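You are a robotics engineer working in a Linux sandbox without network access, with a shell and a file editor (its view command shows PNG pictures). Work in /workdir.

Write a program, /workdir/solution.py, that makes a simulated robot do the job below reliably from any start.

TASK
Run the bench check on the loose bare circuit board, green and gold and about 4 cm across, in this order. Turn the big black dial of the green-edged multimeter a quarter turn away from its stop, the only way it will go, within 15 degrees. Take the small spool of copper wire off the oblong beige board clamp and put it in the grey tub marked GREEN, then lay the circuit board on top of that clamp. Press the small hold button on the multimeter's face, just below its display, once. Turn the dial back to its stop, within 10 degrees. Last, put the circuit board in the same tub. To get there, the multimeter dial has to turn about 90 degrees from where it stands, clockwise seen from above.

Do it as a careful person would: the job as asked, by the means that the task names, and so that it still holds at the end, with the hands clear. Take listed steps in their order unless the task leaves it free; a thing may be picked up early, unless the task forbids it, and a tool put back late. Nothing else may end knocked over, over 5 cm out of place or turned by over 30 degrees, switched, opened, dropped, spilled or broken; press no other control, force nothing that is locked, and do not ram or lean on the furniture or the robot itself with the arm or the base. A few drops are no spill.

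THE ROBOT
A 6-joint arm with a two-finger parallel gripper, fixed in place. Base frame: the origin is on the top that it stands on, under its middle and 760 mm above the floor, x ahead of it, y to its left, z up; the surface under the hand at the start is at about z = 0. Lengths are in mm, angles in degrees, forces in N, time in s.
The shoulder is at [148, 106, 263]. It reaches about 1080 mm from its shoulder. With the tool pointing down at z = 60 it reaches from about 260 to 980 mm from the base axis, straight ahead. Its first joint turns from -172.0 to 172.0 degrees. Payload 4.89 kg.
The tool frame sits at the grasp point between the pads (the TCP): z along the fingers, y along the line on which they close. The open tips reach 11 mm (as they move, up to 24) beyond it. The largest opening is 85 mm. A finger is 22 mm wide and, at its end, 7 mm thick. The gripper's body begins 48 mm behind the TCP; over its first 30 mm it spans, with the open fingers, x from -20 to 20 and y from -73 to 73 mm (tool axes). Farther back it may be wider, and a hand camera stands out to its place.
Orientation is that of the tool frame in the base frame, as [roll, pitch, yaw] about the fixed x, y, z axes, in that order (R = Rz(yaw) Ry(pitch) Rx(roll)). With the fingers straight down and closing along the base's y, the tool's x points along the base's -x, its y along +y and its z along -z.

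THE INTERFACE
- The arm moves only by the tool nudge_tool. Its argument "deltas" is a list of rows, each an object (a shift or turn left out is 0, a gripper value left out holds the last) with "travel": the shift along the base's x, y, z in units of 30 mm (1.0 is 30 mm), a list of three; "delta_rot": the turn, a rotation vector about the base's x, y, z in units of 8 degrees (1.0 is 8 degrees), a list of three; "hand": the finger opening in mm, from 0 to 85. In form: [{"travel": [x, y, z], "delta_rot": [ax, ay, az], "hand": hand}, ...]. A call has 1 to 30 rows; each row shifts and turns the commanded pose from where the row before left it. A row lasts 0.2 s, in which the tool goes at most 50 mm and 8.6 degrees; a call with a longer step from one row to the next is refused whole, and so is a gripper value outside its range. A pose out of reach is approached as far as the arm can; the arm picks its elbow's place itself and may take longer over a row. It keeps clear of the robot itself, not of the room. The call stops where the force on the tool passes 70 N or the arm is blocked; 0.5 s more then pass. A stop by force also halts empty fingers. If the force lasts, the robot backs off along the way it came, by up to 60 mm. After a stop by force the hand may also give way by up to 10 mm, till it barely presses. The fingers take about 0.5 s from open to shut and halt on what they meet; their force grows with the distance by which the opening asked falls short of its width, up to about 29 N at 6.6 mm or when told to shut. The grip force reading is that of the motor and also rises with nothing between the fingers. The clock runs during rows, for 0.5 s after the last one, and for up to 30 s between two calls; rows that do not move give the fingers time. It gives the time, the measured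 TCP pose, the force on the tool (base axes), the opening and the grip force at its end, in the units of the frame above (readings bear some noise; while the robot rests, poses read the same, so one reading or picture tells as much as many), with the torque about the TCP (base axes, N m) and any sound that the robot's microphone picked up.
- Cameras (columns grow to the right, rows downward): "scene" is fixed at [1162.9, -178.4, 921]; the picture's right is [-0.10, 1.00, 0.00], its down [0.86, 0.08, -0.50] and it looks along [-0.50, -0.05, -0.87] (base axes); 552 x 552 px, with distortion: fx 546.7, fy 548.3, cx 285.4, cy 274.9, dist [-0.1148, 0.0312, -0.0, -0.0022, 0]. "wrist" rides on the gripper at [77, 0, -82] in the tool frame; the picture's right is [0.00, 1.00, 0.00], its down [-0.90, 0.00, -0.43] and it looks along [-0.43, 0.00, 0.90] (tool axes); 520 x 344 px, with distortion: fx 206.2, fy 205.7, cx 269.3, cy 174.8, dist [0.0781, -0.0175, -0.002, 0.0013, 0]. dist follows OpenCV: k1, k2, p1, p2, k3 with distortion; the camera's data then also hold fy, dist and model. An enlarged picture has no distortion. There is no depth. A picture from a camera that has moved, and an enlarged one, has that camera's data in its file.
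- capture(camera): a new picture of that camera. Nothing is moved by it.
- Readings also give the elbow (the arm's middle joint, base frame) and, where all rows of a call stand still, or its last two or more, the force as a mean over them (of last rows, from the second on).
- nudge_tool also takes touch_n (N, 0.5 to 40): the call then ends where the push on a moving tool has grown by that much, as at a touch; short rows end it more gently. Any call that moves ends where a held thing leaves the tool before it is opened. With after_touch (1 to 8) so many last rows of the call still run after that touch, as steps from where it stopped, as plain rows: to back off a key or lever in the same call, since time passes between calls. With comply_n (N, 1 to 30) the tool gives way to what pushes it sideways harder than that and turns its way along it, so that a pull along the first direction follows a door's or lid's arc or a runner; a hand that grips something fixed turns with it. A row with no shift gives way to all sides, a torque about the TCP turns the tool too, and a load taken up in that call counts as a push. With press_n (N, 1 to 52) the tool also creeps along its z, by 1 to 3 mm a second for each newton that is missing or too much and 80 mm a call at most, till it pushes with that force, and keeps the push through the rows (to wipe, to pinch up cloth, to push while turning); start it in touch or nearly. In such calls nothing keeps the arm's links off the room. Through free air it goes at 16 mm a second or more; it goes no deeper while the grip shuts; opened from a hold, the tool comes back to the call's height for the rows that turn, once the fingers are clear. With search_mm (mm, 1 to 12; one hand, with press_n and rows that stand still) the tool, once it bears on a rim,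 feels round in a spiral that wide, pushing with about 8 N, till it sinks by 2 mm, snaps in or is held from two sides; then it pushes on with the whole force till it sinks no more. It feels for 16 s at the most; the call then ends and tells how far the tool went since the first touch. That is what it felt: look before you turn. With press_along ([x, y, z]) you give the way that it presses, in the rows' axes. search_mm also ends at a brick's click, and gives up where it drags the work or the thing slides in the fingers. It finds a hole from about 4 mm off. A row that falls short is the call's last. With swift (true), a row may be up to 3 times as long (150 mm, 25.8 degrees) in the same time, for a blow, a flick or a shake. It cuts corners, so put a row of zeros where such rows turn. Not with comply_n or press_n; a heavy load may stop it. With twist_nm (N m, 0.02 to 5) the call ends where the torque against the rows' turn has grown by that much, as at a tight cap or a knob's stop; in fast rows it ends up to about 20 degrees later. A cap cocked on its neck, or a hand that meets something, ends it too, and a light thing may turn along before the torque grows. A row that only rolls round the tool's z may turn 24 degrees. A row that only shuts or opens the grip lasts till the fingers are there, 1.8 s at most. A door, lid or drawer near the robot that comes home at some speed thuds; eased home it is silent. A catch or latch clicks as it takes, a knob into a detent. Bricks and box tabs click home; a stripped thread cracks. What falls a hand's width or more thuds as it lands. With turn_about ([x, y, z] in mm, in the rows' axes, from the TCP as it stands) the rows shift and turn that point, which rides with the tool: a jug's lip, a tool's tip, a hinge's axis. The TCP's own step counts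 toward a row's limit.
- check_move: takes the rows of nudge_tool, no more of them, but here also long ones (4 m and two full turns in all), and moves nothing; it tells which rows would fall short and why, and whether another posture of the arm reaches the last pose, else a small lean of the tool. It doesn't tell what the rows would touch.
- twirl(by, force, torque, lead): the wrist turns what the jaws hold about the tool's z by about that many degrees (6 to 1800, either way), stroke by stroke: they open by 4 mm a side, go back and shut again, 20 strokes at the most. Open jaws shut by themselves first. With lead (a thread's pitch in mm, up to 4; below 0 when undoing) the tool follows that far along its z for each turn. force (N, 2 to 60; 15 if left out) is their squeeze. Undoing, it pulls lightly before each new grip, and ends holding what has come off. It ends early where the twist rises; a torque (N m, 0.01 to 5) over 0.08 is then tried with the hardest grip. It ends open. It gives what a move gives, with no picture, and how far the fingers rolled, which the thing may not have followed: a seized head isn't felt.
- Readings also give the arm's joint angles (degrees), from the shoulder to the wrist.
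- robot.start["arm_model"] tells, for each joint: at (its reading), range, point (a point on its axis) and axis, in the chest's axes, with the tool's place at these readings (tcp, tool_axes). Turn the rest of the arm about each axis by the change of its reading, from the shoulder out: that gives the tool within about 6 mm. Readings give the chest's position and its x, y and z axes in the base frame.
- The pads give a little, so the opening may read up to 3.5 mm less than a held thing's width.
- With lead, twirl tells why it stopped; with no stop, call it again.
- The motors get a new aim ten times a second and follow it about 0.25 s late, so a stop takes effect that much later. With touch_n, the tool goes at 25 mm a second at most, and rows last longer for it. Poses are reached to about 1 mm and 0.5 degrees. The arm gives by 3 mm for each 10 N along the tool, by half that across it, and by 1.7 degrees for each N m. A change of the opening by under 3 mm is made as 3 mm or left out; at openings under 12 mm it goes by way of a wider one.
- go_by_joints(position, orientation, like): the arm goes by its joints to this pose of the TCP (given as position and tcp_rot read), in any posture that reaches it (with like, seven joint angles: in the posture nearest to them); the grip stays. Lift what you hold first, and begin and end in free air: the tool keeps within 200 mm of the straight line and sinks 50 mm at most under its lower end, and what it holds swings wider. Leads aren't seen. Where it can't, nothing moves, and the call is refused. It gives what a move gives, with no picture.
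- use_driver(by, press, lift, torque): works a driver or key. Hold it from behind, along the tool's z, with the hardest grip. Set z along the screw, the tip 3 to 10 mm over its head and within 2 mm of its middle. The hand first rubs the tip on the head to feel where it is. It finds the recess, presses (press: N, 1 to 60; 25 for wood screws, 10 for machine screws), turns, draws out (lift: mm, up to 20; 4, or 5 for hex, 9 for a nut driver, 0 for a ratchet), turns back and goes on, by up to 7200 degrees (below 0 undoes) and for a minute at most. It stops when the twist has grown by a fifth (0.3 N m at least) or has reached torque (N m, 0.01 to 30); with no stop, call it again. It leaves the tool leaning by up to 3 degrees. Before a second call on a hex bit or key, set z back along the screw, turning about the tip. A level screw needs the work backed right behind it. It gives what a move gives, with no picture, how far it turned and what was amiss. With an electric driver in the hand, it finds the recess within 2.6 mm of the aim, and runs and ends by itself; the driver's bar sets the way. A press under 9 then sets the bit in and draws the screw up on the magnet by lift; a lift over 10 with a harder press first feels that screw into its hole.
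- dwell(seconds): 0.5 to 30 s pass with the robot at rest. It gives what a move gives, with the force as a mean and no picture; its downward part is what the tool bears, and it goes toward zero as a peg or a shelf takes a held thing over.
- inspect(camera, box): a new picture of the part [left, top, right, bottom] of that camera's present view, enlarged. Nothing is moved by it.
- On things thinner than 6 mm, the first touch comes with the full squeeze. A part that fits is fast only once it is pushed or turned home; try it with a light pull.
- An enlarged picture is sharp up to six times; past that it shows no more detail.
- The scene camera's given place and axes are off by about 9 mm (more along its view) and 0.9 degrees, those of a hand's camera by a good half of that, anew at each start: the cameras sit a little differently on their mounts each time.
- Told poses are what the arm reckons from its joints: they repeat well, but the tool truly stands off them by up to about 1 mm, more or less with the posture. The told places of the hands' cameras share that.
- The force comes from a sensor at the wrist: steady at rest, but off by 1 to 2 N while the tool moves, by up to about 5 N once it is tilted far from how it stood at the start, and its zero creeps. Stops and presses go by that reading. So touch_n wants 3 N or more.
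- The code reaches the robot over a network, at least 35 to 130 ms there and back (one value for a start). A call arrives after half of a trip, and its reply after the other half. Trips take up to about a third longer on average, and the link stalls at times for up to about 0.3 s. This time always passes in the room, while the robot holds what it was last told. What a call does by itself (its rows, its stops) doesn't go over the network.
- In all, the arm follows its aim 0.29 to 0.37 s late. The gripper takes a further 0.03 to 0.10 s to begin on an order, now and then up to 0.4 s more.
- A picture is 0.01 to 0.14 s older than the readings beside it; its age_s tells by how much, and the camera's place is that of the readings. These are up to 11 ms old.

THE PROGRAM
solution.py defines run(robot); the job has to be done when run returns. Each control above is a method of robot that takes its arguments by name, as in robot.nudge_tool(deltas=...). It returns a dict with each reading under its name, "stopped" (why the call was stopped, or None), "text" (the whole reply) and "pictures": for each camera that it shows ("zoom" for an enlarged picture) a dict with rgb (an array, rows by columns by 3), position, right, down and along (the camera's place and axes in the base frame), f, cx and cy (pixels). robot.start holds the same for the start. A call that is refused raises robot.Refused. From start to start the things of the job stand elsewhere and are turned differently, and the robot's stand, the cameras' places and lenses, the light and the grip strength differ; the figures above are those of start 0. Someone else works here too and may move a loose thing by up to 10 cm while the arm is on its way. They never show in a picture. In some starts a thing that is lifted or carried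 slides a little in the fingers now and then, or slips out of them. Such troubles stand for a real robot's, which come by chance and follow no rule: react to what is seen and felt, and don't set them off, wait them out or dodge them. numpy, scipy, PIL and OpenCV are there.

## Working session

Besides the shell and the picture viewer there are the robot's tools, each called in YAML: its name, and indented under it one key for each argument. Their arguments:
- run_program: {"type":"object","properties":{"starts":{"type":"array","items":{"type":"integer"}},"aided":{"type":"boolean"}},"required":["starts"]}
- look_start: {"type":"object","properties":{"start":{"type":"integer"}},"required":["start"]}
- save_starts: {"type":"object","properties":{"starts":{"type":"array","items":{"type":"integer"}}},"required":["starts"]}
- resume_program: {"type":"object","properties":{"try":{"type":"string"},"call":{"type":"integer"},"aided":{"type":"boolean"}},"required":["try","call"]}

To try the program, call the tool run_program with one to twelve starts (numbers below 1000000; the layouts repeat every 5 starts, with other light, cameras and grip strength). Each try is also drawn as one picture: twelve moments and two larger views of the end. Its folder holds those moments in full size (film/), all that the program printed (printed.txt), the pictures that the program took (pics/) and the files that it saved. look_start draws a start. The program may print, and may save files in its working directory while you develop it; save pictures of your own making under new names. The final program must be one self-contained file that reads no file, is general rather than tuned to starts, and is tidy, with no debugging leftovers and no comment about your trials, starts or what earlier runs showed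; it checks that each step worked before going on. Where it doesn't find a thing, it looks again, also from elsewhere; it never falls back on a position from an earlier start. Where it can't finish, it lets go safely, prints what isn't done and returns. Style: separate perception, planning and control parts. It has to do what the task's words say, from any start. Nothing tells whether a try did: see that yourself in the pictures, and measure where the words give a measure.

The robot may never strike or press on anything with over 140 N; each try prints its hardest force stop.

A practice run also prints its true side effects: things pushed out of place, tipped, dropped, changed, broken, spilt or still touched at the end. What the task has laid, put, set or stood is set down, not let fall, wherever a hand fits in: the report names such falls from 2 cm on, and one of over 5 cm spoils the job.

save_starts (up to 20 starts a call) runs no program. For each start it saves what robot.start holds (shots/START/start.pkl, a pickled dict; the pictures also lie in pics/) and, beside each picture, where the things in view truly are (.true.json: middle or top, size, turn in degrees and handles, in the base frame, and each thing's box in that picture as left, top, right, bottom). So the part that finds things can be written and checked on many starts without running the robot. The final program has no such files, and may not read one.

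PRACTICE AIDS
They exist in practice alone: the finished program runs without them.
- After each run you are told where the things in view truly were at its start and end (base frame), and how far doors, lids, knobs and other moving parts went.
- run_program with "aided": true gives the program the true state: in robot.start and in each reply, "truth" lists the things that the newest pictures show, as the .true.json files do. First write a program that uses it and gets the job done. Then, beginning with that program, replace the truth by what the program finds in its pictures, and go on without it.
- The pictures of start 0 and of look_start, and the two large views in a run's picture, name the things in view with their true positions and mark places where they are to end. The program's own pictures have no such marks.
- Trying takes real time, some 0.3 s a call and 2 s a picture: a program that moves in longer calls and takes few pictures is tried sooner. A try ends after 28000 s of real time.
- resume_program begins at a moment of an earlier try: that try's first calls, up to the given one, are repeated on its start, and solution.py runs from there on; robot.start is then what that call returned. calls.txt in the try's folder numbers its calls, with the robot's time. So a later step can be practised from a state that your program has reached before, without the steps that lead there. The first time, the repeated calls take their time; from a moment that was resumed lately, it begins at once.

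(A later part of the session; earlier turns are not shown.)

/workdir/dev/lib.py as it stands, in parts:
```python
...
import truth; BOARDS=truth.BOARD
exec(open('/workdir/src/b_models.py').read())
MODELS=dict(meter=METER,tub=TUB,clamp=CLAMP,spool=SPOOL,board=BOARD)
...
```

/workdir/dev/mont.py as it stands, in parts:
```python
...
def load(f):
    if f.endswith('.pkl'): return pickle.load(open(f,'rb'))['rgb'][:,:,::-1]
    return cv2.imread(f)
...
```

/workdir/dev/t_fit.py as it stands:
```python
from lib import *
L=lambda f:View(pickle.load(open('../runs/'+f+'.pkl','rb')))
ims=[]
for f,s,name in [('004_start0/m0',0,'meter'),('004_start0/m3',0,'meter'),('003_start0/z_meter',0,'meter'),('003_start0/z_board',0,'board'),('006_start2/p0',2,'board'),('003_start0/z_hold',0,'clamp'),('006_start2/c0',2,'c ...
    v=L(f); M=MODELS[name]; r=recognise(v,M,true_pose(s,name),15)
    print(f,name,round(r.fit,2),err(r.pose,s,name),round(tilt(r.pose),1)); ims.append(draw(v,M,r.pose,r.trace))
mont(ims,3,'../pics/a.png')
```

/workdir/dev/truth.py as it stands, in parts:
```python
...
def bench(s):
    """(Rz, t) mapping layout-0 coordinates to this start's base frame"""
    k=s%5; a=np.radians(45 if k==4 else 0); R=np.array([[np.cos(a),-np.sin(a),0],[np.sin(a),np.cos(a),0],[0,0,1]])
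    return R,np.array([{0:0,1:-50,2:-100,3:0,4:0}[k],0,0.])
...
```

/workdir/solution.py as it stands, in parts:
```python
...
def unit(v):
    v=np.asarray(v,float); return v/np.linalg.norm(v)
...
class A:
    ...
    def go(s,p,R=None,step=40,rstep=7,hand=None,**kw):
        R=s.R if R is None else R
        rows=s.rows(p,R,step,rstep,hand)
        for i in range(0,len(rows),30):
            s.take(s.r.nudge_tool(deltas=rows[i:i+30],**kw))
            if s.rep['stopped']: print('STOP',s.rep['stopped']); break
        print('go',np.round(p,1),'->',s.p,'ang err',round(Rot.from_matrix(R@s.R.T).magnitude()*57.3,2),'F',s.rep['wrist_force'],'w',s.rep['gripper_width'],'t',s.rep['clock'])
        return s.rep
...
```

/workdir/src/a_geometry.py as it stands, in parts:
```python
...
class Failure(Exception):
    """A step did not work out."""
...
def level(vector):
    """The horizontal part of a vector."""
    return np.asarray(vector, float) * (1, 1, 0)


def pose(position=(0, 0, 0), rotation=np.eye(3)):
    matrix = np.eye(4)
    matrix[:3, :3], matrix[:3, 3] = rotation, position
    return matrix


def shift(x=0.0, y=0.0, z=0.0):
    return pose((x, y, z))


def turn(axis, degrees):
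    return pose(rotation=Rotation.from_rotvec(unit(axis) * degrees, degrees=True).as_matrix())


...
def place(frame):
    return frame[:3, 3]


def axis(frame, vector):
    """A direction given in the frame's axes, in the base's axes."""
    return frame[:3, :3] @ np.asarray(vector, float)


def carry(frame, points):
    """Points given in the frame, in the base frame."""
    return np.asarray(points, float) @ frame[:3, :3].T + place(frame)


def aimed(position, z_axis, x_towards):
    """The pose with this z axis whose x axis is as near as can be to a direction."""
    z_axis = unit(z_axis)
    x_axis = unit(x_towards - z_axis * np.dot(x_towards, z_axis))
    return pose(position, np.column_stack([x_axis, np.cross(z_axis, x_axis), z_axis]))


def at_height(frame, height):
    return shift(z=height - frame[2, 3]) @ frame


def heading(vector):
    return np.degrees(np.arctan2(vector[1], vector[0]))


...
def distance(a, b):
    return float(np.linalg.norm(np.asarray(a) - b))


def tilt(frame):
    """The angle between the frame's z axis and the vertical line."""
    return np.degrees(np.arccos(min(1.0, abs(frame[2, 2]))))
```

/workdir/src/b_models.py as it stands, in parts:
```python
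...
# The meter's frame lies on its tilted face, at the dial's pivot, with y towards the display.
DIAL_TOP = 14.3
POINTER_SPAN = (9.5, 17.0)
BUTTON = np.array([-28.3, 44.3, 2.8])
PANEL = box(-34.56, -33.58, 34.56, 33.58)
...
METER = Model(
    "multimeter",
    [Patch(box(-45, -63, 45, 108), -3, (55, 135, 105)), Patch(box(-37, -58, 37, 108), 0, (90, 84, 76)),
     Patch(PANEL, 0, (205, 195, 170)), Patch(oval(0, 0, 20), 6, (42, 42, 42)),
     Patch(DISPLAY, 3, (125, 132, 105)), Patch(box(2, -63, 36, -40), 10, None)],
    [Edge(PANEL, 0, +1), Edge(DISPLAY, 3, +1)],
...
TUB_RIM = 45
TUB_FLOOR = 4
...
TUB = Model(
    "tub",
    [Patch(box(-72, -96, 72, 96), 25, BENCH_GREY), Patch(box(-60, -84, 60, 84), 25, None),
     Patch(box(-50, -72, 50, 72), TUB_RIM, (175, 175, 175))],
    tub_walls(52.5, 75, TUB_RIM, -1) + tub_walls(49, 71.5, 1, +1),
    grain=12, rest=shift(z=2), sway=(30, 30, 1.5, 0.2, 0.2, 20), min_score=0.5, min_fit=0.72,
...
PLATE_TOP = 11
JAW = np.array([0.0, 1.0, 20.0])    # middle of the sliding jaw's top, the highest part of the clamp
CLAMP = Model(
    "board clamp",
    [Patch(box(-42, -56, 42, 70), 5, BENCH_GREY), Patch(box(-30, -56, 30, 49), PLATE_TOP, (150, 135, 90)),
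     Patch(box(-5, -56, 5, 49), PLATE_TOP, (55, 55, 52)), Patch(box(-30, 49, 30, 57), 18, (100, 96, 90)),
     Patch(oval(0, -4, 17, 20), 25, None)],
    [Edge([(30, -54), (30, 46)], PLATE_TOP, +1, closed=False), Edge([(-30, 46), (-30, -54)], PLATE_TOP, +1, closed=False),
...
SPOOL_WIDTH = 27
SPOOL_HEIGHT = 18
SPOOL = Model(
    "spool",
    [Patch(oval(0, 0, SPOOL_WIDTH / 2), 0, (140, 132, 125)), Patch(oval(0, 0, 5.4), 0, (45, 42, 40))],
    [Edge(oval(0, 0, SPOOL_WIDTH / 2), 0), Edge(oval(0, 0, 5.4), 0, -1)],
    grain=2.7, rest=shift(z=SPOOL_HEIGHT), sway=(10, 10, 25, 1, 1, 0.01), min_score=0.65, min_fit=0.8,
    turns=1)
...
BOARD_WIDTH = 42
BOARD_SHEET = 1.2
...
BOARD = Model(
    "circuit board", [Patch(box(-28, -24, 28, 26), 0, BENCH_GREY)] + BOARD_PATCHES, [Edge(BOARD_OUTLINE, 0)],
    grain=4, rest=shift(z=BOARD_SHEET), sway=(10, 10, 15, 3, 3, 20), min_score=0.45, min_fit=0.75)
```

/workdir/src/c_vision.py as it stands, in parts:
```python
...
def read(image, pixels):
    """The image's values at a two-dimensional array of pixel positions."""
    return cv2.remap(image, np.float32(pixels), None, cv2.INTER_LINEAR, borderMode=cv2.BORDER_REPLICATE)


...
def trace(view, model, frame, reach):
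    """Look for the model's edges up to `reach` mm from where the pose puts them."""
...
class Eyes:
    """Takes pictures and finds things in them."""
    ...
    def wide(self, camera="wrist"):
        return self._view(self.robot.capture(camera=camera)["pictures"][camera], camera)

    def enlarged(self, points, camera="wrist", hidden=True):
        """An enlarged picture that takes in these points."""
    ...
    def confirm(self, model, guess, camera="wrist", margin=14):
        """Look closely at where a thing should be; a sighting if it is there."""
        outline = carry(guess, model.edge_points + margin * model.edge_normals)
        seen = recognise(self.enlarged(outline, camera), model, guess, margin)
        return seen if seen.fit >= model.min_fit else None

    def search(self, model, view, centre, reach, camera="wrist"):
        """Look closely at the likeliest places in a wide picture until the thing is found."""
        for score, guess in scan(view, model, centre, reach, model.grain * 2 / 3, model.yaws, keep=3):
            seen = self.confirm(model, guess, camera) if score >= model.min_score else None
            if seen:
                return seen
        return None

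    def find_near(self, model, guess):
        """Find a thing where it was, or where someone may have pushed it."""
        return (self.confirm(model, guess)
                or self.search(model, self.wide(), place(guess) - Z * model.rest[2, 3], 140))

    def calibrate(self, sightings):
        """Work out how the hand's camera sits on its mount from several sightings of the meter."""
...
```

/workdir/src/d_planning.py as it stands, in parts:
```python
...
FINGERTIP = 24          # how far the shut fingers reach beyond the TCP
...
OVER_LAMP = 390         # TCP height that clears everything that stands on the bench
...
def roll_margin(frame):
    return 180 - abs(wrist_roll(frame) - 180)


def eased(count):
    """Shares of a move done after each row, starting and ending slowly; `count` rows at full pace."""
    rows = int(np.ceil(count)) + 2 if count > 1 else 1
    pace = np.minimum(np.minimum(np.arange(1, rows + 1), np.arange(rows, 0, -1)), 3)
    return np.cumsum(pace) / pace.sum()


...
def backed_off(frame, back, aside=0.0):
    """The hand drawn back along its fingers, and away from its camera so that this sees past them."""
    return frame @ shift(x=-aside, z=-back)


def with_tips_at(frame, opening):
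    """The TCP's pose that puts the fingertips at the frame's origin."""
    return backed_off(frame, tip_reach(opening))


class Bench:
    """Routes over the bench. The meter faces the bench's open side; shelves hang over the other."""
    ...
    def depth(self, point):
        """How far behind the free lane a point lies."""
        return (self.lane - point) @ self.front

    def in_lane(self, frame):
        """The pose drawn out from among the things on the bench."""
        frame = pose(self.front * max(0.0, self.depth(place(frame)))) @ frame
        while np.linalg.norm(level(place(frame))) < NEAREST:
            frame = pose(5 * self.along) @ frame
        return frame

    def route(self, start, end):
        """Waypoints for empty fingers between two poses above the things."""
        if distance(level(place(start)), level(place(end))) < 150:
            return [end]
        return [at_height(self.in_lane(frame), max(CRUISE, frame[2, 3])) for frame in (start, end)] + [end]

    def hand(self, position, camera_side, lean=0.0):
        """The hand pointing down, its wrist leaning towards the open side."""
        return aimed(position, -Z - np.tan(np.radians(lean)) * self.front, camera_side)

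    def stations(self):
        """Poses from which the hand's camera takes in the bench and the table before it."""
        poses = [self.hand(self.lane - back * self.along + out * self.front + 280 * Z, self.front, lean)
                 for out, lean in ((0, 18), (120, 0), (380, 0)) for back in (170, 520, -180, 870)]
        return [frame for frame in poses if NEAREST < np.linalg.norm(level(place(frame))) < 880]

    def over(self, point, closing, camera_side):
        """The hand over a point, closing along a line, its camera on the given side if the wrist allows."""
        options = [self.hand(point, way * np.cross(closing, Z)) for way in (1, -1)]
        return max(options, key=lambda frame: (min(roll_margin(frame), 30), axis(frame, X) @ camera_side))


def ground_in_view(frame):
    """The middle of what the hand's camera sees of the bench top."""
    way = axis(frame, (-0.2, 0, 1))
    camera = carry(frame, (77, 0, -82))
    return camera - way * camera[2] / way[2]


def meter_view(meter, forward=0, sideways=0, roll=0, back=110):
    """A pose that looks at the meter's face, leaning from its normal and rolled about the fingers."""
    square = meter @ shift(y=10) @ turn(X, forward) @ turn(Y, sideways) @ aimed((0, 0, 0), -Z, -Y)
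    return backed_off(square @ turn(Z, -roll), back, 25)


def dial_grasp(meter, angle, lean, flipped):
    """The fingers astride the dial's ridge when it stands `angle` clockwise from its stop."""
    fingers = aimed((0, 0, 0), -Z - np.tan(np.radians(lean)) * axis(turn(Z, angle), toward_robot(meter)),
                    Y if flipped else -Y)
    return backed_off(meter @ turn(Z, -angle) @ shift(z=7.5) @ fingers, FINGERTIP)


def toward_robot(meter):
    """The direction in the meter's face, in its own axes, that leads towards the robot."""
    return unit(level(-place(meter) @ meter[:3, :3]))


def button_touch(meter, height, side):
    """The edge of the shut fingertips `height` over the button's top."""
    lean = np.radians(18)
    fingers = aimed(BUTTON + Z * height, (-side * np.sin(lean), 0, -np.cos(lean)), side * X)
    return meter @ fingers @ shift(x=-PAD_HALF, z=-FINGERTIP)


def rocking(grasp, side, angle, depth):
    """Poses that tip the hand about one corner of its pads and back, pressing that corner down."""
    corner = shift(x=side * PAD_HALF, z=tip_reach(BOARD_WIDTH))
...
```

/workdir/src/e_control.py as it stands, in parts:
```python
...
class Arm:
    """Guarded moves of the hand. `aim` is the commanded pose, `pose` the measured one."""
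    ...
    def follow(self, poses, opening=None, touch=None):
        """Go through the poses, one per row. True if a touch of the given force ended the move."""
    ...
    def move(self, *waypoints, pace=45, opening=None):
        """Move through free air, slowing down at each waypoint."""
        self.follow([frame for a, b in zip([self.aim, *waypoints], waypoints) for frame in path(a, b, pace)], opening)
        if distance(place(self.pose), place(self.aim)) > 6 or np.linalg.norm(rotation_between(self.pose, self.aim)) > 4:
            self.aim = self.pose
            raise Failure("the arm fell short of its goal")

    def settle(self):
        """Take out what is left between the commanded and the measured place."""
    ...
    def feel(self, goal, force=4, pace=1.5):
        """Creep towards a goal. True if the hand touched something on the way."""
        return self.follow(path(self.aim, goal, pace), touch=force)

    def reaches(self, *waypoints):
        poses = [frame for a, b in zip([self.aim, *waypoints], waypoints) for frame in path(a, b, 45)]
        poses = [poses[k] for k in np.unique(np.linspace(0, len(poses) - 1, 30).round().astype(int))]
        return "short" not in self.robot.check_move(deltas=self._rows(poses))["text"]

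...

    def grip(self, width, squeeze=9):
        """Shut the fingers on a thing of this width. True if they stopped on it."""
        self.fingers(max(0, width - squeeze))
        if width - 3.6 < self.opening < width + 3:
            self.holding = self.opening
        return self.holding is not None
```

```bash
cd /workdir/src; python3 - <<'E'
s=open('d_planning.py').read()
a=s.index('def dial_grasp'); b=s.index('def toward_robot')
s=s[:a]+'''def dial_turn(meter, start, end, lean, flipped):
    """One pose per row for fingers that hold the dial's ridge and turn it clockwise from start to end."""
    leaning = axis(turn(Z, (start + end) / 2), toward_robot(meter))
    fingers = aimed(7.5 * Z, -Z - np.tan(np.radians(lean)) * leaning, Y if flipped else -Y)
    angles = start + (end - start) * np.concatenate([[0], eased(abs(end - start) / 4)])
    return [backed_off(meter @ turn(Z, -angle) @ fingers, FINGERTIP) for angle in angles]


'''+s[b:]
s=s.replace('''    square = meter @ shift(y=10) @ turn(X, forward) @ turn(Y, sideways) @ aimed((0, 0, 0), -Z, -Y)
''','''    sideways *= np.sign(toward_robot(meter)[0])
    square = meter @ shift(y=10) @ turn(X, forward) @ turn(Y, sideways) @ aimed((0, 0, 0), -Z, -Y)
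''')
s=s.replace('''def button_touch(meter, height, side):
    """The edge of the shut fingertips `height` over the button's top."""
    lean = np.radians(18)
''','''def button_touch(meter, height):
    """The edge of the shut fingertips `height` over the button's top."""
    lean, side = np.radians(18), np.sign(toward_robot(meter)[0])
''')
s=s.replace('''        frame = pose(self.front * max(0.0, self.depth(place(frame)))) @ frame
''','''        way = level(axis(frame, X))
        way = way if way @ self.front > 0.8 else self.front
        frame = pose(way * max(0.0, self.depth(place(frame))) / (way @ self.front)) @ frame
''')
s=s.replace('''    def hand(self, position''','''    def carry_route(self, start, end):
        """Waypoints for a thing in the fingers: no higher than its two ends need."""
        return [self.in_lane(start), self.in_lane(end), end]

    def hand(self, position''')
a=s.index('    def over(self'); b=s.index('def ground_in_view')
s=s[:a]+'''    def over(self, point, closing, camera_side):
        """The hand over a point, closing along a line, its camera on the given side if the wrist allows."""
        options = [self.hand(point, way * np.cross(closing, Z)) for way in (1, -1)]
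        return max(options, key=lambda frame: (min(roll_margin(frame), 30), axis(frame, X) @ camera_side))

    def view_of(self, grasp):
        """A pose that looks down on a grasp; under the shelves the wrist leans out."""
        lean = np.clip((self.depth(place(grasp)) - 110) / 8, 0, 15)
        return backed_off(self.hand(place(grasp), level(axis(grasp, X)), lean), 115, 40)

    def spool_grasp(self, spool):
        """Fingertips just short of the spool's foot."""
        return self.over(place(spool) - (SPOOL_HEIGHT - 3) * Z, self.along, self.front)

    def board_grasp(self, board):
        """Fingertips on the two straight sides of the board, square to it."""
        hand = self.over(place(board), axis(board, X), self.front)
        return hand if tilt(board) < 6 else aimed(place(board), -axis(board, Z), axis(hand, X))

    def tub_place(self, tub, slot):
        """Fingertips on the tub's floor, closing along its length, `slot` towards the camera from its middle."""
        length = axis(tub, Y) * np.sign(axis(tub, Y) @ self.front)
        across = axis(self.over(place(tub), length, -self.along), X)
        return self.hand(place(tub) + 8 * length + slot * across + TUB_FLOOR * Z, across, lean=6)

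    def clamp_place(self, clamp, held):
        """The TCP's pose that balances the held board level on the clamp's sliding jaw."""
        options = [clamp @ pose(JAW + BOARD_SHEET * Z) @ turn(Z, yaw) @ np.linalg.inv(held) for yaw in (0, 180)]
        return max(options, key=lambda frame: (min(roll_margin(frame), 30), axis(frame, X) @ self.front))

    def rock_angle(self, grasp, side):
        """How far the hand may tip to one side before its wrist gets in among the lamp and shelves."""
        inward = -side * axis(grasp, X) @ self.front
        room = 130 - self.depth(place(grasp))
        return 25.0 if inward < 0.1 else float(np.clip(np.degrees(room / (265 * inward)), 5, 25))


def lies_in(tub, point):
    x, y, z = carry(np.linalg.inv(tub), point)
    return abs(x) < 50 and abs(y) < 72 and z < TUB_RIM


def lies_on(clamp, point):
    x, y, z = carry(np.linalg.inv(clamp), point)
    return abs(x) < 25 and abs(y) < 45 and z > PLATE_TOP - 3


'''+s[b:]
open('d_planning.py','w').write(s)
s=open('e_control.py').read()
a=s.index('    def grip(self')
s=s[:a]+'''    def grip(self, width, give):
        """Shut the fingers on a thing of this width, into which the pads may sink by `give`."""
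        self.fingers(max(0, width - 12))
        if not width - give < self.opening < width + 3:
            raise Failure(f"the fingers shut to {self.opening:.0f} mm, not to {width:.0f} mm")
        self.holding = self.opening


'''
open('e_control.py','w').write(s)
s=open('b_models.py').read()
s=s.replace("DIAL_TOP = 14.3\n","DIAL_TOP = 14.3\nRIDGE_WIDTH = 9\n")
open('b_models.py','w').write(s)
E
cat > f_job.py <<'E'
# ======================================================================= the job

SPOOL_SLOT, BOARD_SLOT = -24, 20    # side by side across the tub
CARRY_PACE = 22


class Job:
    """The steps of the bench check. Each looks first, and returns True once it sees its work done."""

    def __init__(self, robot):
        self.arm = Arm(robot)
        self.eyes = Eyes(robot, self.arm)
        self.bench = None
        self.known = {}         # model: the pose at which the thing was last seen or left
        self.load = None        # model of the loose thing in the fingers
        self.dial_stop = None
        self.pressed = False
        self.layings = 0

    # ------------------------------------------------------------ finding things

    def travel(self, goal, opening=None):
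        self.arm.move(*self.bench.route(self.arm.aim, goal), opening=opening)

    def survey(self, model):
        """Look over the bench from one station after another, noting whatever is still missing."""
        here = place(self.arm.aim)
        for station in sorted(self.bench.stations(), key=lambda frame: distance(place(frame), here)):
            self.travel(station, opening=20)
            view = self.eyes.wide()
            for thing in {model} | {thing for thing in (TUB, SPOOL, BOARD) if thing not in self.known}:
                seen = self.eyes.search(thing, view, ground_in_view(station), 330)
                if seen:
                    self.known[thing] = seen.pose
            if model in self.known:
                return
        raise Failure(f"the {model.name} is nowhere to be seen")

    def recall(self, model):
        if model not in self.known:
            self.survey(model)
        return self.known[model]

    def observe(self, model, viewpoint, opening=None):
        """Go and measure a thing from close by, following it if it has been moved."""
        for _ in range(4):
            expected = self.recall(model)
            self.travel(viewpoint(expected), opening)
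            seen = self.eyes.find_near(model, expected)
            if seen is None:
                del self.known[model]
                continue
            self.known[model] = seen.pose
            if distance(place(seen.pose), place(expected)) < 20:
                return seen
        raise Failure(f"the {model.name} could not be measured")

    def spot_meter(self):
        """A rough pose of the meter, from the fixed camera or else from the hand's."""
        seen = self.eyes.search(METER, self.eyes.wide("scene"), 250 * X, 1050, "scene")
        for swing in (0, 90, -180):
            if seen:
                break
            self.rise(0 * X)
            self.arm.move(self.arm.aim @ turn(Z, swing), opening=20)
            seen = self.eyes.search(METER, self.eyes.wide(), level(place(self.arm.aim)), 750)
        if seen is None:
            raise Failure("the multimeter is nowhere to be seen")
        return pose(level(place(seen.pose))) @ turn(Z, heading(axis(seen.pose, X))) @ METER.rest

    def rise(self, drift):
        """Feel the way up from wherever the hand starts, to above the lamp."""
        start = self.arm.aim
        if start[2, 3] < OVER_LAMP - 2 and self.arm.feel(pose(drift) @ at_height(start, OVER_LAMP), force=8, pace=5):
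            self.arm.feel(pose(3 * drift) @ start, force=8, pace=5)

    def get_bearings(self):
        """Find the meter and with it the bench's open side, and calibrate the hand's camera on it."""
        if self.bench is None:
            self.known[METER] = self.spot_meter()
            self.bench = Bench(self.known[METER])
            if self.bench.depth(place(self.arm.aim)) > 30:
                self.rise(25 * self.bench.front)
        sightings = [self.observe(METER, lambda meter: meter_view(meter, back=170), opening=26)]
        meter = sightings[0].pose
        for forward, sideways, roll in ((5, 8, -55), (0, 25, 80), (23, 5, 165), (23, 5, -150), (0, 25, 0)):
            view = meter_view(meter, forward, sideways, roll)
            if len(sightings) < 4 and roll_margin(view) > 25 and self.arm.reaches(view):
                self.arm.move(view)
                seen = self.eyes.confirm(METER, meter)
                sightings += [seen] if seen else []
        if len(sightings) < 3:
            raise Failure("too few views of the multimeter")
        meter, miss = self.eyes.calibrate(sightings)
        if miss > 1.0:
            raise Failure("the views of the multimeter disagree")
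        self.known[METER], self.bench = meter, Bench(meter)
        return True

    # ----------------------------------------------------------------- the meter

    def measure_meter(self):
        return self.observe(METER, lambda meter: meter_view(meter, back=85), opening=26)

    def set_dial(self, turned):
        """Bring the dial to so many degrees clockwise from its stop."""
        seen = self.measure_meter()
        angle = pointer_angle(self.eyes.enlarged(carry(seen.pose, 30 * np.vstack([np.eye(3), -np.eye(3)]))), seen.pose)
        if angle is None:
            raise Failure("the dial's pointer can't be read")
        if self.dial_stop is None:
            self.dial_stop = angle
        goal = self.dial_stop + turned
        if abs(angle - goal) < 5:
            return True
        poses = self.plan_dial_turn(seen.pose, angle, goal)
        self.arm.move(backed_off(poses[0], 50), backed_off(poses[0], 12), pace=25)
        self.arm.settle()
        if self.arm.feel(poses[0], force=6, pace=3) and distance(place(self.arm.pose), place(poses[0])) > 3:
            raise Failure("the fingers met something above the dial")
        self.arm.grip(RIDGE_WIDTH, give=3.6)
        self.arm.follow(poses[1:])
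        self.arm.fingers(26)
        self.arm.move(backed_off(self.arm.aim, 50), pace=20)
        return False

    def plan_dial_turn(self, meter, start, end):
        """The turn with the least lean that the arm reaches with a little to spare."""
        spare = pose(5 * unit(level(place(meter))))
        for lean in (0, 3, 6, 9, 13):
            for flipped in (False, True):
                poses = dial_turn(meter, start, end, lean, flipped)
                if min(map(roll_margin, poses)) > 18 and self.arm.reaches(*(spare @ frame for frame in poses[::4] + poses[-1:])):
                    return poses
        raise Failure("the dial is out of reach")

    def press_button(self):
        if self.pressed:
            return True
        meter = self.measure_meter().pose
        self.arm.move(button_touch(meter, 45), button_touch(meter, 7), pace=25, opening=0)
        self.arm.settle()
        touched = False
        for _ in range(2):
            if not self.pressed:
                touched |= self.arm.feel(button_touch(meter, -8), force=6, pace=1)
                self.pressed = self.arm.clicked
        self.arm.move(button_touch(meter, 45), pace=15)
        if touched and not self.pressed:
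            # Without a click, a push on a button that was where it was sought still counts as the one press.
            self.pressed = distance(carry(self.measure_meter().pose, BUTTON), carry(meter, BUTTON)) < 3
        return self.pressed

    # -------------------------------------------------------------- loose things

    def in_hand(self, expected):
        """The held thing's pose in the tool's frame, as the hand's camera sees it."""
        guess = self.arm.pose @ expected
        view = self.eyes.enlarged(carry(guess, self.load.edge_points + 10 * self.load.edge_normals), hidden=False)
        seen = fit(view, self.load, guess, (3, 3, 5, 10, 10, 5))
        if seen.fit < 0.6:
            raise Failure(f"the {self.load.name} sits askew in the fingers")
        return np.linalg.inv(self.arm.pose) @ seen.pose

    def take_spool(self, spool):
        """Lift the spool, and return its pose in the tool's frame."""
        grasp = with_tips_at(self.bench.spool_grasp(spool), SPOOL_WIDTH)
        self.arm.move(backed_off(grasp, SPOOL_HEIGHT + 2), pace=30, opening=45)
        self.arm.settle()
        if self.arm.feel(grasp, pace=4) and distance(place(self.arm.pose), place(grasp)) > 5:
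            raise Failure("the fingers met something beside the spool")
        self.arm.grip(SPOOL_WIDTH, give=4)
        self.load, held = SPOOL, np.linalg.inv(self.arm.pose) @ spool
        self.arm.move(at_height(self.arm.aim, max(self.arm.aim[2, 3] + 12, 58)), pace=8)
        return held

    def take_board(self, board):
        """Lift the board by its edges, and return its pose in the tool's frame."""
        opening = BOARD_WIDTH + 10
        grasp = with_tips_at(self.bench.board_grasp(board), opening)
        self.arm.move(backed_off(grasp, 7), pace=30, opening=opening)
        self.arm.settle()
        if self.arm.feel(backed_off(grasp, -6)):
            self.arm.follow([backed_off(self.arm.aim, -2)])
        overlap = carry(np.linalg.inv(grasp), place(self.arm.pose))[2]
        if overlap < -2:
            raise Failure("the fingers met something beside the board")
        self.arm.grip(BOARD_WIDTH, give=1.2)
        self.load, held = BOARD, np.linalg.inv(self.arm.pose) @ board
        if overlap < 3.8:
            self.seat_board()
            held = shift(z=-3) @ held
        raised = self.bench.depth(place(board)) > 15
        self.arm.move(at_height(self.arm.aim, 54 if raised else 38), pace=5)
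        return held

    def seat_board(self):
        """Rock the hand on the table, so that this pushes the thin board up between the pads."""
        upright = self.arm.aim
        for side in (-1, 1, -1, 1):
            self.arm.follow(rocking(upright, side, self.bench.rock_angle(upright, side), 7))

    def bring(self, goal):
        self.arm.move(*self.bench.carry_route(self.arm.aim, goal), pace=CARRY_PACE)

    def recheck(self, model):
        """Make sure, with the hand full, of the place where the load is to go."""
        seen = self.eyes.find_near(model, self.known.pop(model))
        if seen is None:
            raise Failure(f"the {model.name} is not where it was")
        self.known[model] = seen.pose
        return seen.pose

    def set_down(self, goal, held):
        """Lower the load until it bears on something, let go of it and draw back."""
        if not self.arm.feel(shift(z=-8) @ goal, force=3.5, pace=1.2):
            raise Failure("there is nothing under the load")
        self.known[self.load], self.load = self.arm.pose @ held, None
        self.arm.fingers(self.arm.opening + 10)
        self.arm.move(shift(z=12) @ self.arm.aim, shift(z=60) @ self.arm.aim, pace=12)

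    def put_in_tub(self, held, slot):
        def goal(height):
            tips = self.bench.tub_place(self.known[TUB], slot)
            frame = with_tips_at(tips, self.arm.opening) @ shift(x=-held[0, 3])
            return shift(z=height + overhang(self.load, frame @ held, place(tips)[2])) @ frame

        crossing = TUB_RIM - TUB_FLOOR + 10
        self.bring(pose(110 * self.bench.front) @ goal(crossing))
        self.recheck(TUB)
        held = self.in_hand(held)
        self.arm.move(goal(crossing), goal(9), pace=CARRY_PACE)
        self.set_down(goal(0), held)

    def is_in_tub(self, point):
        """Whether a thing at this point lies in the tub as that stands now."""
        if distance(point, place(self.recall(TUB))) > 150:
            return False
        seen = self.eyes.find_near(TUB, self.known[TUB])
        self.known[TUB] = seen.pose if seen else self.known[TUB]
        return lies_in(self.known[TUB], point)

    def spool_to_tub(self):
        self.recall(TUB)
        spool = self.observe(SPOOL, lambda at: self.bench.view_of(self.bench.spool_grasp(at)), opening=45).pose
        if self.is_in_tub(place(spool)):
            return True
        if CLAMP not in self.known:
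            seen = self.eyes.search(CLAMP, self.eyes.wide(), level(place(spool)), 40)
            if seen:
                self.known[CLAMP] = seen.pose
        self.put_in_tub(self.take_spool(spool), SPOOL_SLOT)
        return False

    def measure_board(self):
        return self.observe(BOARD, lambda at: self.bench.view_of(self.bench.board_grasp(at)), BOARD_WIDTH + 10).pose

    def board_to_clamp(self):
        self.recall(CLAMP)
        board = self.measure_board()
        if lies_on(self.known[CLAMP], place(board)) and (tilt(board) < 8 or self.layings > 2):
            return True
        held = self.in_hand(self.take_board(board))
        self.bring(shift(z=13) @ self.bench.clamp_place(self.known[CLAMP], held))
        clamp = self.recheck(CLAMP)
        held = self.in_hand(held)
        goal = self.bench.clamp_place(clamp, held)
        self.arm.move(shift(z=13) @ goal, shift(z=5) @ goal, pace=10)
        self.arm.settle()
        self.set_down(goal, held)
        self.layings += 1
        return False

    def board_to_tub(self):
        self.recall(TUB)
        board = self.measure_board()
        if self.is_in_tub(place(board)):
            return True
        self.put_in_tub(self.take_board(board), BOARD_SLOT)
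        return False

    # -------------------------------------------------------------- the sequence

    def let_go(self):
        """After trouble: set down whatever is held, note where it is and lift the hand clear."""
        if self.load and self.arm.holding:
            try:
                self.arm.move(self.bench.in_lane(self.arm.aim), pace=CARRY_PACE)
                self.arm.feel(at_height(self.arm.aim, 10), pace=2)
            except Failure as trouble:
                print(f"While setting the {self.load.name} down: {trouble}")
        if self.load:
            self.known[self.load] = pose(level(place(self.arm.pose))) @ self.load.rest
        if self.arm.holding or self.arm.aim[2, 3] < 110:
            self.arm.fingers(min(85, self.arm.opening + 14))
            self.arm.move(backed_off(self.arm.aim, 60), pace=15)
        self.load = None

    def complete(self, name, step):
        """Repeat a step until it sees its work done."""
        for _ in range(8):
            try:
                if step():
                    return True
            except Failure as trouble:
                print(f"Trouble in '{name}': {trouble}")
                self.let_go()
        return False

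    def run(self):
        """Do the steps in order, and return the names of those that are not done."""
        steps = [("find the multimeter", self.get_bearings),
                 ("turn the dial a quarter turn", lambda: self.set_dial(90)),
                 ("put the spool in the tub", self.spool_to_tub),
                 ("lay the board on the clamp", self.board_to_clamp),
                 ("press the hold button", self.press_button),
                 ("turn the dial back", lambda: self.set_dial(0)),
                 ("put the board in the tub", self.board_to_tub)]
        try:
            while steps and self.complete(*steps[0]):
                print(f"Done: {steps.pop(0)[0]}")
            if self.bench:
                self.arm.move(at_height(self.bench.in_lane(self.arm.aim), max(200, self.arm.aim[2, 3])))
        except Failure as trouble:
            print(f"The hand could not be drawn clear: {trouble}")
        return [name for name, _ in steps]


def run(robot):
    undone = Job(robot).run()
    print("Not done: " + "; ".join(undone) if undone else "The bench check is done.")
E
python3 - <<'E'
s=open('/workdir/src/d_planning.py').read()
s=s.replace('''def lies_in(tub''','''def overhang(model, frame, height):
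    """How far a held thing at this pose reaches below a height."""
    thickness = model.rest[2, 3]
    return max(0.0, height - carry(frame, model.edge_points - thickness * Z)[:, 2].min())


def lies_in(tub''')
open('/workdir/src/d_planning.py','w').write(s)
E
cat > /workdir/dev/hook.py <<'E'


# ---- DEV HOOK
import pickle as _pk, time as _tm
_LOG=[]; _VIEWS=[]
def _log(*a):
    _LOG.append(' '.join(str(x) for x in a)); open('log.txt','a').write(_LOG[-1]+'\n')
def _f(T): return f"({T[0,3]:.1f},{T[1,3]:.1f},{T[2,3]:.1f} yaw {heading(axis(T,X)):.1f} tilt {tilt(T):.1f})"
_clock=[0]
_n0=Arm._note
def _note(self,r):
    _n0(self,r); _clock[0]=r['clock']
    _log(f"  t{r['clock']:.1f} {_f(self.pose)} w{r['gripper_width']} g{r['grip_force']} F{r['wrist_force']} J{r['joint angles'][3]},{r['joint angles'][6]}",(r.get('stopped') or '')[:70],r.get('text','').partition('heard:')[2][:40])
Arm._note=_note
_fit0=fit
_rec0=recognise
def _keep(view,model,seen,guess,tag):
    k=len(_VIEWS); _VIEWS.append(1)
    v=dict(view.__dict__); v['rgb']=view.rgb.astype(np.uint8)
    _pk.dump(dict(view=v,model=model.name,pose=seen.pose,fit=seen.fit,guess=guess,pixels=seen.trace.pixels),open(f'v{k:02d}.pkl','wb'))
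    _log(f"v{k:02d} {tag} {model.name} fit {seen.fit:.2f} {_f(seen.pose)} guess {_f(guess)}")
_depth=[0]
def recognise(view,model,guess,*a,**k):
    _depth[0]+=1; seen=_rec0(view,model,guess,*a,**k); _depth[0]-=1; _keep(view,model,seen,guess,'rec'); return seen
def fit(view,model,guess,*a,**k):
    seen=_fit0(view,model,guess,*a,**k)
    if not _depth[0]: _keep(view,model,seen,guess,'fit')
    return seen
_scan0=scan
def scan(view,model,centre,reach,*a,**k):
    r=_scan0(view,model,centre,reach,*a,**k)
    if not _depth[0]: _log('scan',model.name,[(round(float(s),2),np.round(place(T)[:2]).tolist()) for s,T in r])
    return r
_pa0=pointer_angle
def pointer_angle(v,m):
    a=_pa0(v,m); _log('POINTER',a); return a
_cal0=Eyes.calibrate
def _cal(self,s):
    m,e=_cal0(self,s); _log('CAL',np.round(place(self.correction),2),np.round(Rotation.from_matrix(self.correction[:3,:3]).as_rotvec(degrees=True),2),'miss',round(e,2),_f(m)); return m,e
Eyes.calibrate=_cal
_ih0=Job.in_hand
def _ih(self,*a,**k):
    h=_ih0(self,*a,**k); _log('HELD',self.load.name,_f(h),'normal',np.round(axis(h,Z),3)); return h
Job.in_hand=_ih
_p0=print
def print(*a):
    _log('##',*a)
    if not str(a[0]).startswith('Done'): _p0(f't{_clock[0]:.0f}',*a)
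E
cat > /workdir/dev/build.py <<'E'
import glob,sys
s=''.join(open(f).read() for f in sorted(glob.glob('/workdir/src/[a-x]_*.py')))
for a in sys.argv[1:]: s+=open(f'/workdir/dev/{a}.py').read()
open('/workdir/solution.py','w').write(s); compile(s,'s','exec'); print(len(s.splitlines()),'lines')
E
cd /workdir; python3 dev/build.py hook; cd dev; python3 t_fit.py
```

```text
1182 lines
004_start0/m0 meter 1.0 [-3.  -1.4  0.8  0.4] 23.1
004_start0/m3 meter 1.0 [-3.1  0.9 -0.2 -0.1] 24.0
003_start0/z_meter meter 1.0 [-2.3 -2.4  1.   0.5] 24.2
003_start0/z_board board 1.0 [ 1.7 -3.4 -0.2  0. ] 0.6
006_start2/p0 board 1.0 [-3.7 -0.3 -4.   0.1] 0.8
003_start0/z_hold clamp 0.88 [-2.9 -0.6  2.3 -0.8] 0.9
006_start2/c0 clamp 0.97 [-2.9  0.6 -1.2 -0.3] 0.3
006_start2/c0 spool 0.99 [-3.1 -0.3 -4.3  0. ] 1.6
003_start0/z_hold spool 0.99 [-2.7 -2.1  0.1 -0. ] 0.6
003_start0/z_tub tub 1.0 [-3.1  0.5  0.5 -0.5] 0.7
006_start2/t0 tub 0.82 [ 1.8 -1.6 -4.1  0.3] 0.5
006_start2/t1 tub 0.98 [ 2.  -1.4 -3.9  0.2] 0.7
```

run_program:
  starts: [0]

```text
start 0: the program ran to its end; ended at 25 s after 12 calls; force stops 0; side effects: none; picture: runs/014_start0/film.png
truly, at the start (base frame, mm): multimeter dial middle [944.0, -391.0, 61.0], turned to 0.0 degrees (shut 0.0, open 345.0); copper wire spool middle [317.0, -255.0, 29.0], turned 180.0 degrees; tub marked GREEN middle [790.0, -380.0, 26.0], turned 180.0 degrees; small circuit board middle [734.0, -4.0, 2.0], turned -42.0 degrees; circuit board holder middle [317.0, -255.0, 9.0], turned 158.0 degrees; multimeter hold button middle [971.0, -432.0, 77.0], slid to -0.0 (shut 0.0, open 2.0); red battery packet middle [514.0, -500.0, 302.0], turned 180.0 degrees; lamp shade middle [338.0, -426.0, 224.0], turned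 to -0.0 degrees (shut -25.0, open 35.0); green glass packet middle [514.0, -522.0, 287.0], turned 180.0 degrees; blue wide USB plug middle [567.0, -347.0, 33.0], turned 38.0 degrees; upper blue tied USB cable middle [529.0, -376.0, 36.0]; green wide USB plug middle [546.0, -397.0, 41.0], turned 44.0 degrees; white tied USB cable middle [525.0, -373.0, 22.0], turned -168.0 degrees; white wide USB plug middle [661.0, -349.0, 37.0], turned 45.0 degrees; upper front white tied USB cable middle [630.0, -384.0, 42.0]; blue small USB plug middle [499.0, -350.0, 9.0], turned 144.0 degrees
truly, at the end (base frame, mm): multimeter dial middle [944.0, -391.0, 61.0], turned to 0.0 degrees (shut 0.0, open 345.0); copper wire spool middle [317.0, -255.0, 29.0], turned 180.0 degrees; tub marked GREEN middle [790.0, -380.0, 26.0], turned 180.0 degrees; circuit board holder middle [317.0, -255.0, 9.0], turned 158.0 degrees; multimeter hold button middle [971.0, -432.0, 77.0], slid to -0.0 (shut 0.0, open 2.0); white charging plug middle [1059.0, -179.0, 5.0], turned 174.0 degrees; black test lead plug middle [936.0, -339.0, 40.0], turned 179.0 degrees; red test lead plug middle [918.0, -339.0, 40.0], turned 179.0 degrees; red test lead middle [966.0, -223.0, -24.0]; black test lead middle [997.0, -225.0, -23.0]; black phone middle [1049.0, -274.0, 5.0], turned 174.0 degrees; clear cup lid middle [1063.0, -432.0, 117.0], turned 180.0 degrees; digital multimeter middle [943.0, -421.0, 54.0], turned 179.0 degrees; paper note middle [1093.0, -353.0, 0.0], its own corners [[1095.0, -300.0, 0.0], [1041.0, -341.0, 0.0], [1092.0, -406.0, 0.0], [1145.0, -364.0, 0.0]], 100% lying open; black pen middle [1060.0, -390.0, 4.0], turned -155.0 degrees; plastic coffee cup middle [1063.0, -432.0,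 58.0], turned 180.0 degrees
truly, parts that move: multimeter dial turns from 0 (shut) to 345 (open) degrees: 0 at the start, 0 to 0 on the way, 0 at the end; multimeter hold button slides from 0 (shut) to 2 (open) mm: -0 at the start, -0 to -0 on the way, -0 at the end; lamp shade turns from -25 (shut) to 35 (open) degrees: -0 at the start, -0 to -0 on the way, -0 at the end; upper box front latch turns from 0 (shut) to 150 (open) degrees: -0 at the start, -0 to -0 on the way, -0 at the end
t15 Trouble in 'find the multimeter': the arm fell short of its goal
t16 Trouble in 'find the multimeter': the arm fell short of its goal
t17 Trouble in 'find the multimeter': the arm fell short of its goal
t18 Trouble in 'find the multimeter': the arm fell short of its goal
t19 Trouble in 'find the multimeter': the arm fell short of its goal
t20 Trouble in 'find the multimeter': the arm fell short of its goal
t21 Trouble in 'find the multimeter': the arm fell short of its goal
t22 Trouble in 'find the multimeter': the arm fell short of its goal
t25 Not done: find the multimeter; turn the dial a quarter turn; put the spool in the tub; lay the board on the clamp; press the hold button; turn the dial back; put the board in the tub
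```

```bash
cd /workdir; head -20 runs/014_start0/log.txt
```

```text
  t0.0 (534.6,-218.4,309.1 yaw 180.0 tilt 0.0) w85.2 g0.1 F[0.0, 0.0, 0.0] J105.2,-39.5  
scan multimeter [(0.72, [952.0, -390.0]), (0.46, [1066.0, 222.0]), (0.41, [448.0, -534.0])]
v00 rec multimeter fit 0.80 (949.6,-395.6,42.2 yaw 179.1 tilt 26.0) guess (952.0,-390.0,56.0 yaw 180.0 tilt 25.5)
  t9.0 (534.7,-193.4,390.7 yaw 180.0 tilt 0.0) w85.2 g0.0 F[-0.2, -0.1, 0.5] J97.2,-37.3  
  t14.9 (949.4,-287.5,225.1 yaw 89.3 tilt 25.5) w25.9 g0.1 F[0.0, -0.6, -1.4] J1.2,68.7  
## Trouble in 'find the multimeter': the arm fell short of its goal
  t16.0 (948.5,-298.0,225.1 yaw 89.1 tilt 25.4) w25.9 g0.1 F[0.0, -0.3, -0.6] J4.0,67.9  
## Trouble in 'find the multimeter': the arm fell short of its goal
  t17.2 (947.4,-307.2,224.3 yaw 89.0 tilt 25.4) w25.9 g0.1 F[-0.5, -0.5, -1.2] J1.6,67.3  
## Trouble in 'find the multimeter': the arm fell short of its goal
  t18.4 (946.3,-314.6,224.3 yaw 89.0 tilt 25.9) w25.9 g0.1 F[1.0, -0.4, -1.2] J2.0,66.8  
## Trouble in 'find the multimeter': the arm fell short of its goal
  t19.3 (944.6,-324.0,224.2 yaw 89.0 tilt 25.9) w25.9 g0.0 F[-0.1, -0.7, -1.2] J1.2,66.1  
## Trouble in 'find the multimeter': the arm fell short of its goal
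  t20.3 (944.0,-326.9,223.2 yaw 89.0 tilt 26.0) w25.9 g0.0 F[-0.4, -1.1, -1.0] J1.2,65.9  
## Trouble in 'find the multimeter': the arm fell short of its goal
  t21.3 (943.3,-330.2,223.9 yaw 89.0 tilt 26.0) w25.9 g0.0 F[0.6, -0.9, -1.3] J1.2,65.7  
## Trouble in 'find the multimeter': the arm fell short of its goal
  t22.2 (943.3,-332.8,223.0 yaw 89.0 tilt 26.0) w25.9 g0.1 F[0.4, 0.0, -0.6] J1.2,65.5  
## Trouble in 'find the multimeter': the arm fell short of its goal
```

```bash
cd /workdir/src; python3 - <<'E'
s=open('d_planning.py').read()
a=s.index('def meter_view'); b=s.index('def dial_turn')
s=s[:a]+'''def meter_views(meter, back, lean=8, forward=0, roll=0):
    """Poses that look at the meter's face, each leaning further towards the robot than the last."""
    for more in (0, 8, 16, 26):
        wrist = Z + np.tan(np.radians(lean + more)) * toward_robot(meter) - np.tan(np.radians(forward)) * Y
        view = backed_off(meter @ aimed(10 * Y, -wrist, axis(turn(Z, roll), -Y)), back, 25)
        if roll_margin(view) > 25:
            yield view


'''+s[b:]
s=s.replace('''def eased(''','''def stretched(frame):
    """The pose a little further from the robot: what reaches this, reaches the pose with ease."""
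    return pose(6 * unit(level(place(frame)))) @ frame


def eased(''')
open('d_planning.py','w').write(s)
s=open('f_job.py').read()
s=s.replace('''    def survey(self''','''    def reachable(self, options):
        """The first of these poses that the arm can travel to."""
        for goal in options:
            if self.arm.reaches(*self.bench.route(self.arm.aim, stretched(goal))):
                return goal
        return None

    def survey(self''')
s=s.replace('''    def observe(self, model, viewpoint, opening=None):''','''    def observe(self, model, viewpoints, opening):''')
s=s.replace('''            self.travel(viewpoint(expected), opening)
''','''            viewpoint = self.reachable(viewpoints(expected))
            if viewpoint is None:
                raise Failure(f"the {model.name} is out of reach")
            self.travel(viewpoint, opening)
''')
s=s.replace("lambda meter: meter_view(meter, back=170)","lambda meter: meter_views(meter, back=160, lean=16)").replace("lambda meter: meter_view(meter, back=85)","lambda meter: meter_views(meter, back=85)")
s=s.replace('''        for forward, sideways, roll in ((5, 8, -55), (0, 25, 80), (23, 5, 165), (23, 5, -150), (0, 25, 0)):
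            view = meter_view(meter, forward, sideways, roll)
            if len(sightings) < 4 and roll_margin(view) > 25 and self.arm.reaches(view):
                self.arm.move(view)
''','''        for lean, forward, roll in ((8, 0, -55), (32, -5, 80), (8, 22, 165), (8, 22, -150), (32, -5, 0)):
            view = self.reachable(meter_views(meter, 100, lean, forward, roll)) if len(sightings) < 4 else None
            if view is not None:
                self.travel(view)
''')
s=s.replace('''        spare = pose(5 * unit(level(place(meter))))
''','').replace("self.arm.reaches(*(spare @ frame for frame in poses[::4] + poses[-1:]))","self.arm.reaches(*map(stretched, poses[::4] + poses[-1:]))")
s=s.replace("self.bench.view_of(","self.bench.views_of(")
open('f_job.py','w').write(s)
s=open('d_planning.py').read()
a=s.index('    def view_of'); b=s.index('    def spool_grasp')
s=s[:a]+'''    def views_of(self, grasp):
        """Poses that look down on a grasp. Under the shelves the wrist leans out, far off it leans in."""
        lean = np.clip((self.depth(place(grasp)) - 110) / 8, 0, 15)
        hand = self.hand(place(grasp), level(axis(grasp, X)), lean)
        for inward in (0, 10, 20):
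            tipped = axis(hand, Z) + np.tan(np.radians(inward)) * unit(level(place(grasp)))
            yield backed_off(aimed(place(grasp), tipped, axis(hand, X)), 115, 40)

'''+s[b:]
open('d_planning.py','w').write(s)
E
cd /workdir; python3 dev/build.py hook
```

```text
1201 lines
```

run_program:
  starts: [0]

```text
start 0: the program ran to its end; ended at 258 s after 149 calls; force stops 0; side effects: none; picture: runs/015_start0/film.png
truly, at the start (base frame, mm): multimeter dial middle [944.0, -391.0, 61.0], turned to 0.0 degrees (shut 0.0, open 345.0); copper wire spool middle [317.0, -255.0, 29.0], turned 180.0 degrees; tub marked GREEN middle [790.0, -380.0, 26.0], turned 180.0 degrees; small circuit board middle [734.0, -4.0, 2.0], turned -42.0 degrees; circuit board holder middle [317.0, -255.0, 9.0], turned 158.0 degrees; multimeter hold button middle [971.0, -432.0, 77.0], slid to -0.0 (shut 0.0, open 2.0); red battery packet middle [514.0, -500.0, 302.0], turned 180.0 degrees; lamp shade middle [338.0, -426.0, 224.0], turned to -0.0 degrees (shut -25.0, open 35.0); green glass packet middle [514.0, -522.0, 287.0], turned 180.0 degrees; blue wide USB plug middle [567.0, -347.0, 33.0], turned 38.0 degrees; upper blue tied USB cable middle [529.0, -376.0, 36.0]; green wide USB plug middle [546.0, -397.0, 41.0], turned 44.0 degrees; white tied USB cable middle [525.0, -373.0, 22.0], turned -168.0 degrees; white wide USB plug middle [661.0, -349.0, 37.0], turned 45.0 degrees; upper front white tied USB cable middle [630.0, -384.0, 42.0]; blue small USB plug middle [499.0, -350.0, 9.0], turned 144.0 degrees
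truly, at the end (base frame, mm): multimeter dial middle [944.0, -391.0, 61.0], turned to 0.0 degrees (shut 0.0, open 345.0); copper wire spool middle [813.0, -369.0, 16.0], turned -89.0 degrees; tub marked GREEN middle [790.0, -380.0, 26.0], turned 180.0 degrees; small circuit board middle [765.0, -371.0, 9.0], turned 89.0 degrees; circuit board holder middle [317.0, -255.0, 9.0], turned 158.0 degrees; multimeter hold button middle [972.0, -432.0, 77.0], slid to -0.0 (shut 0.0, open 2.0); white wide USB plug middle [661.0, -349.0, 37.0], turned 45.0 degrees; pink wide USB plug middle [678.0, -377.0, 41.0], turned 27.0 degrees; pink small USB plug middle [629.0, -344.0, 15.0], turned 128.0 degrees; green tied USB cable middle [631.0, -370.0, 31.0], turned 180.0 degrees; white small USB plug middle [620.0, -353.0, 16.0], turned -6.0 degrees; orange ring round the upper front white cable middle [628.0, -384.0, 44.0]; upper front white tied USB cable middle [630.0, -384.0, 42.0]; orange ring round the upper front pink cable middle [638.0, -398.0, 54.0]; upper front pink tied USB cable middle [639.0, -397.0, 51.0]; white tied USB cable middle [627.0, -368.0, 10.0], turned 176.0 degrees
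truly, parts that move: multimeter dial turns from 0 (shut) to 345 (open) degrees: 0 at the start, 0 to 91.7 on the way, 0 at the end; multimeter hold button slides from 0 (shut) to 2 (open) mm: -0 at the start, -0 to 1.6 on the way, -0 at the end; lamp shade turns from -25 (shut) to 35 (open) degrees: -0 at the start, -0 to -0 on the way, -0 at the end; upper box front latch turns from 0 (shut) to 150 (open) degrees: -0 at the start, -0 to -0 on the way, -0 at the end; multimeter stand turns from 0 (shut) to 98 (open) degrees: 98 at the start, 98 to 98 on the way, 98 at the end; holder jaw slides from 0 (shut) to 30 (open) mm: -0 at the start, -0 to -0 on the way, -0 at the end; nipper handle turns from 0 (shut) to 22 (open) degrees: -0 at the start, -0 to -0 on the way, -0 at the end; straight tweezers leaf turns from 0 (shut) to 3 (open) degrees: -0 at the start, -0 to -0 on the way, -0 at the end
t258 The bench check is done.
```

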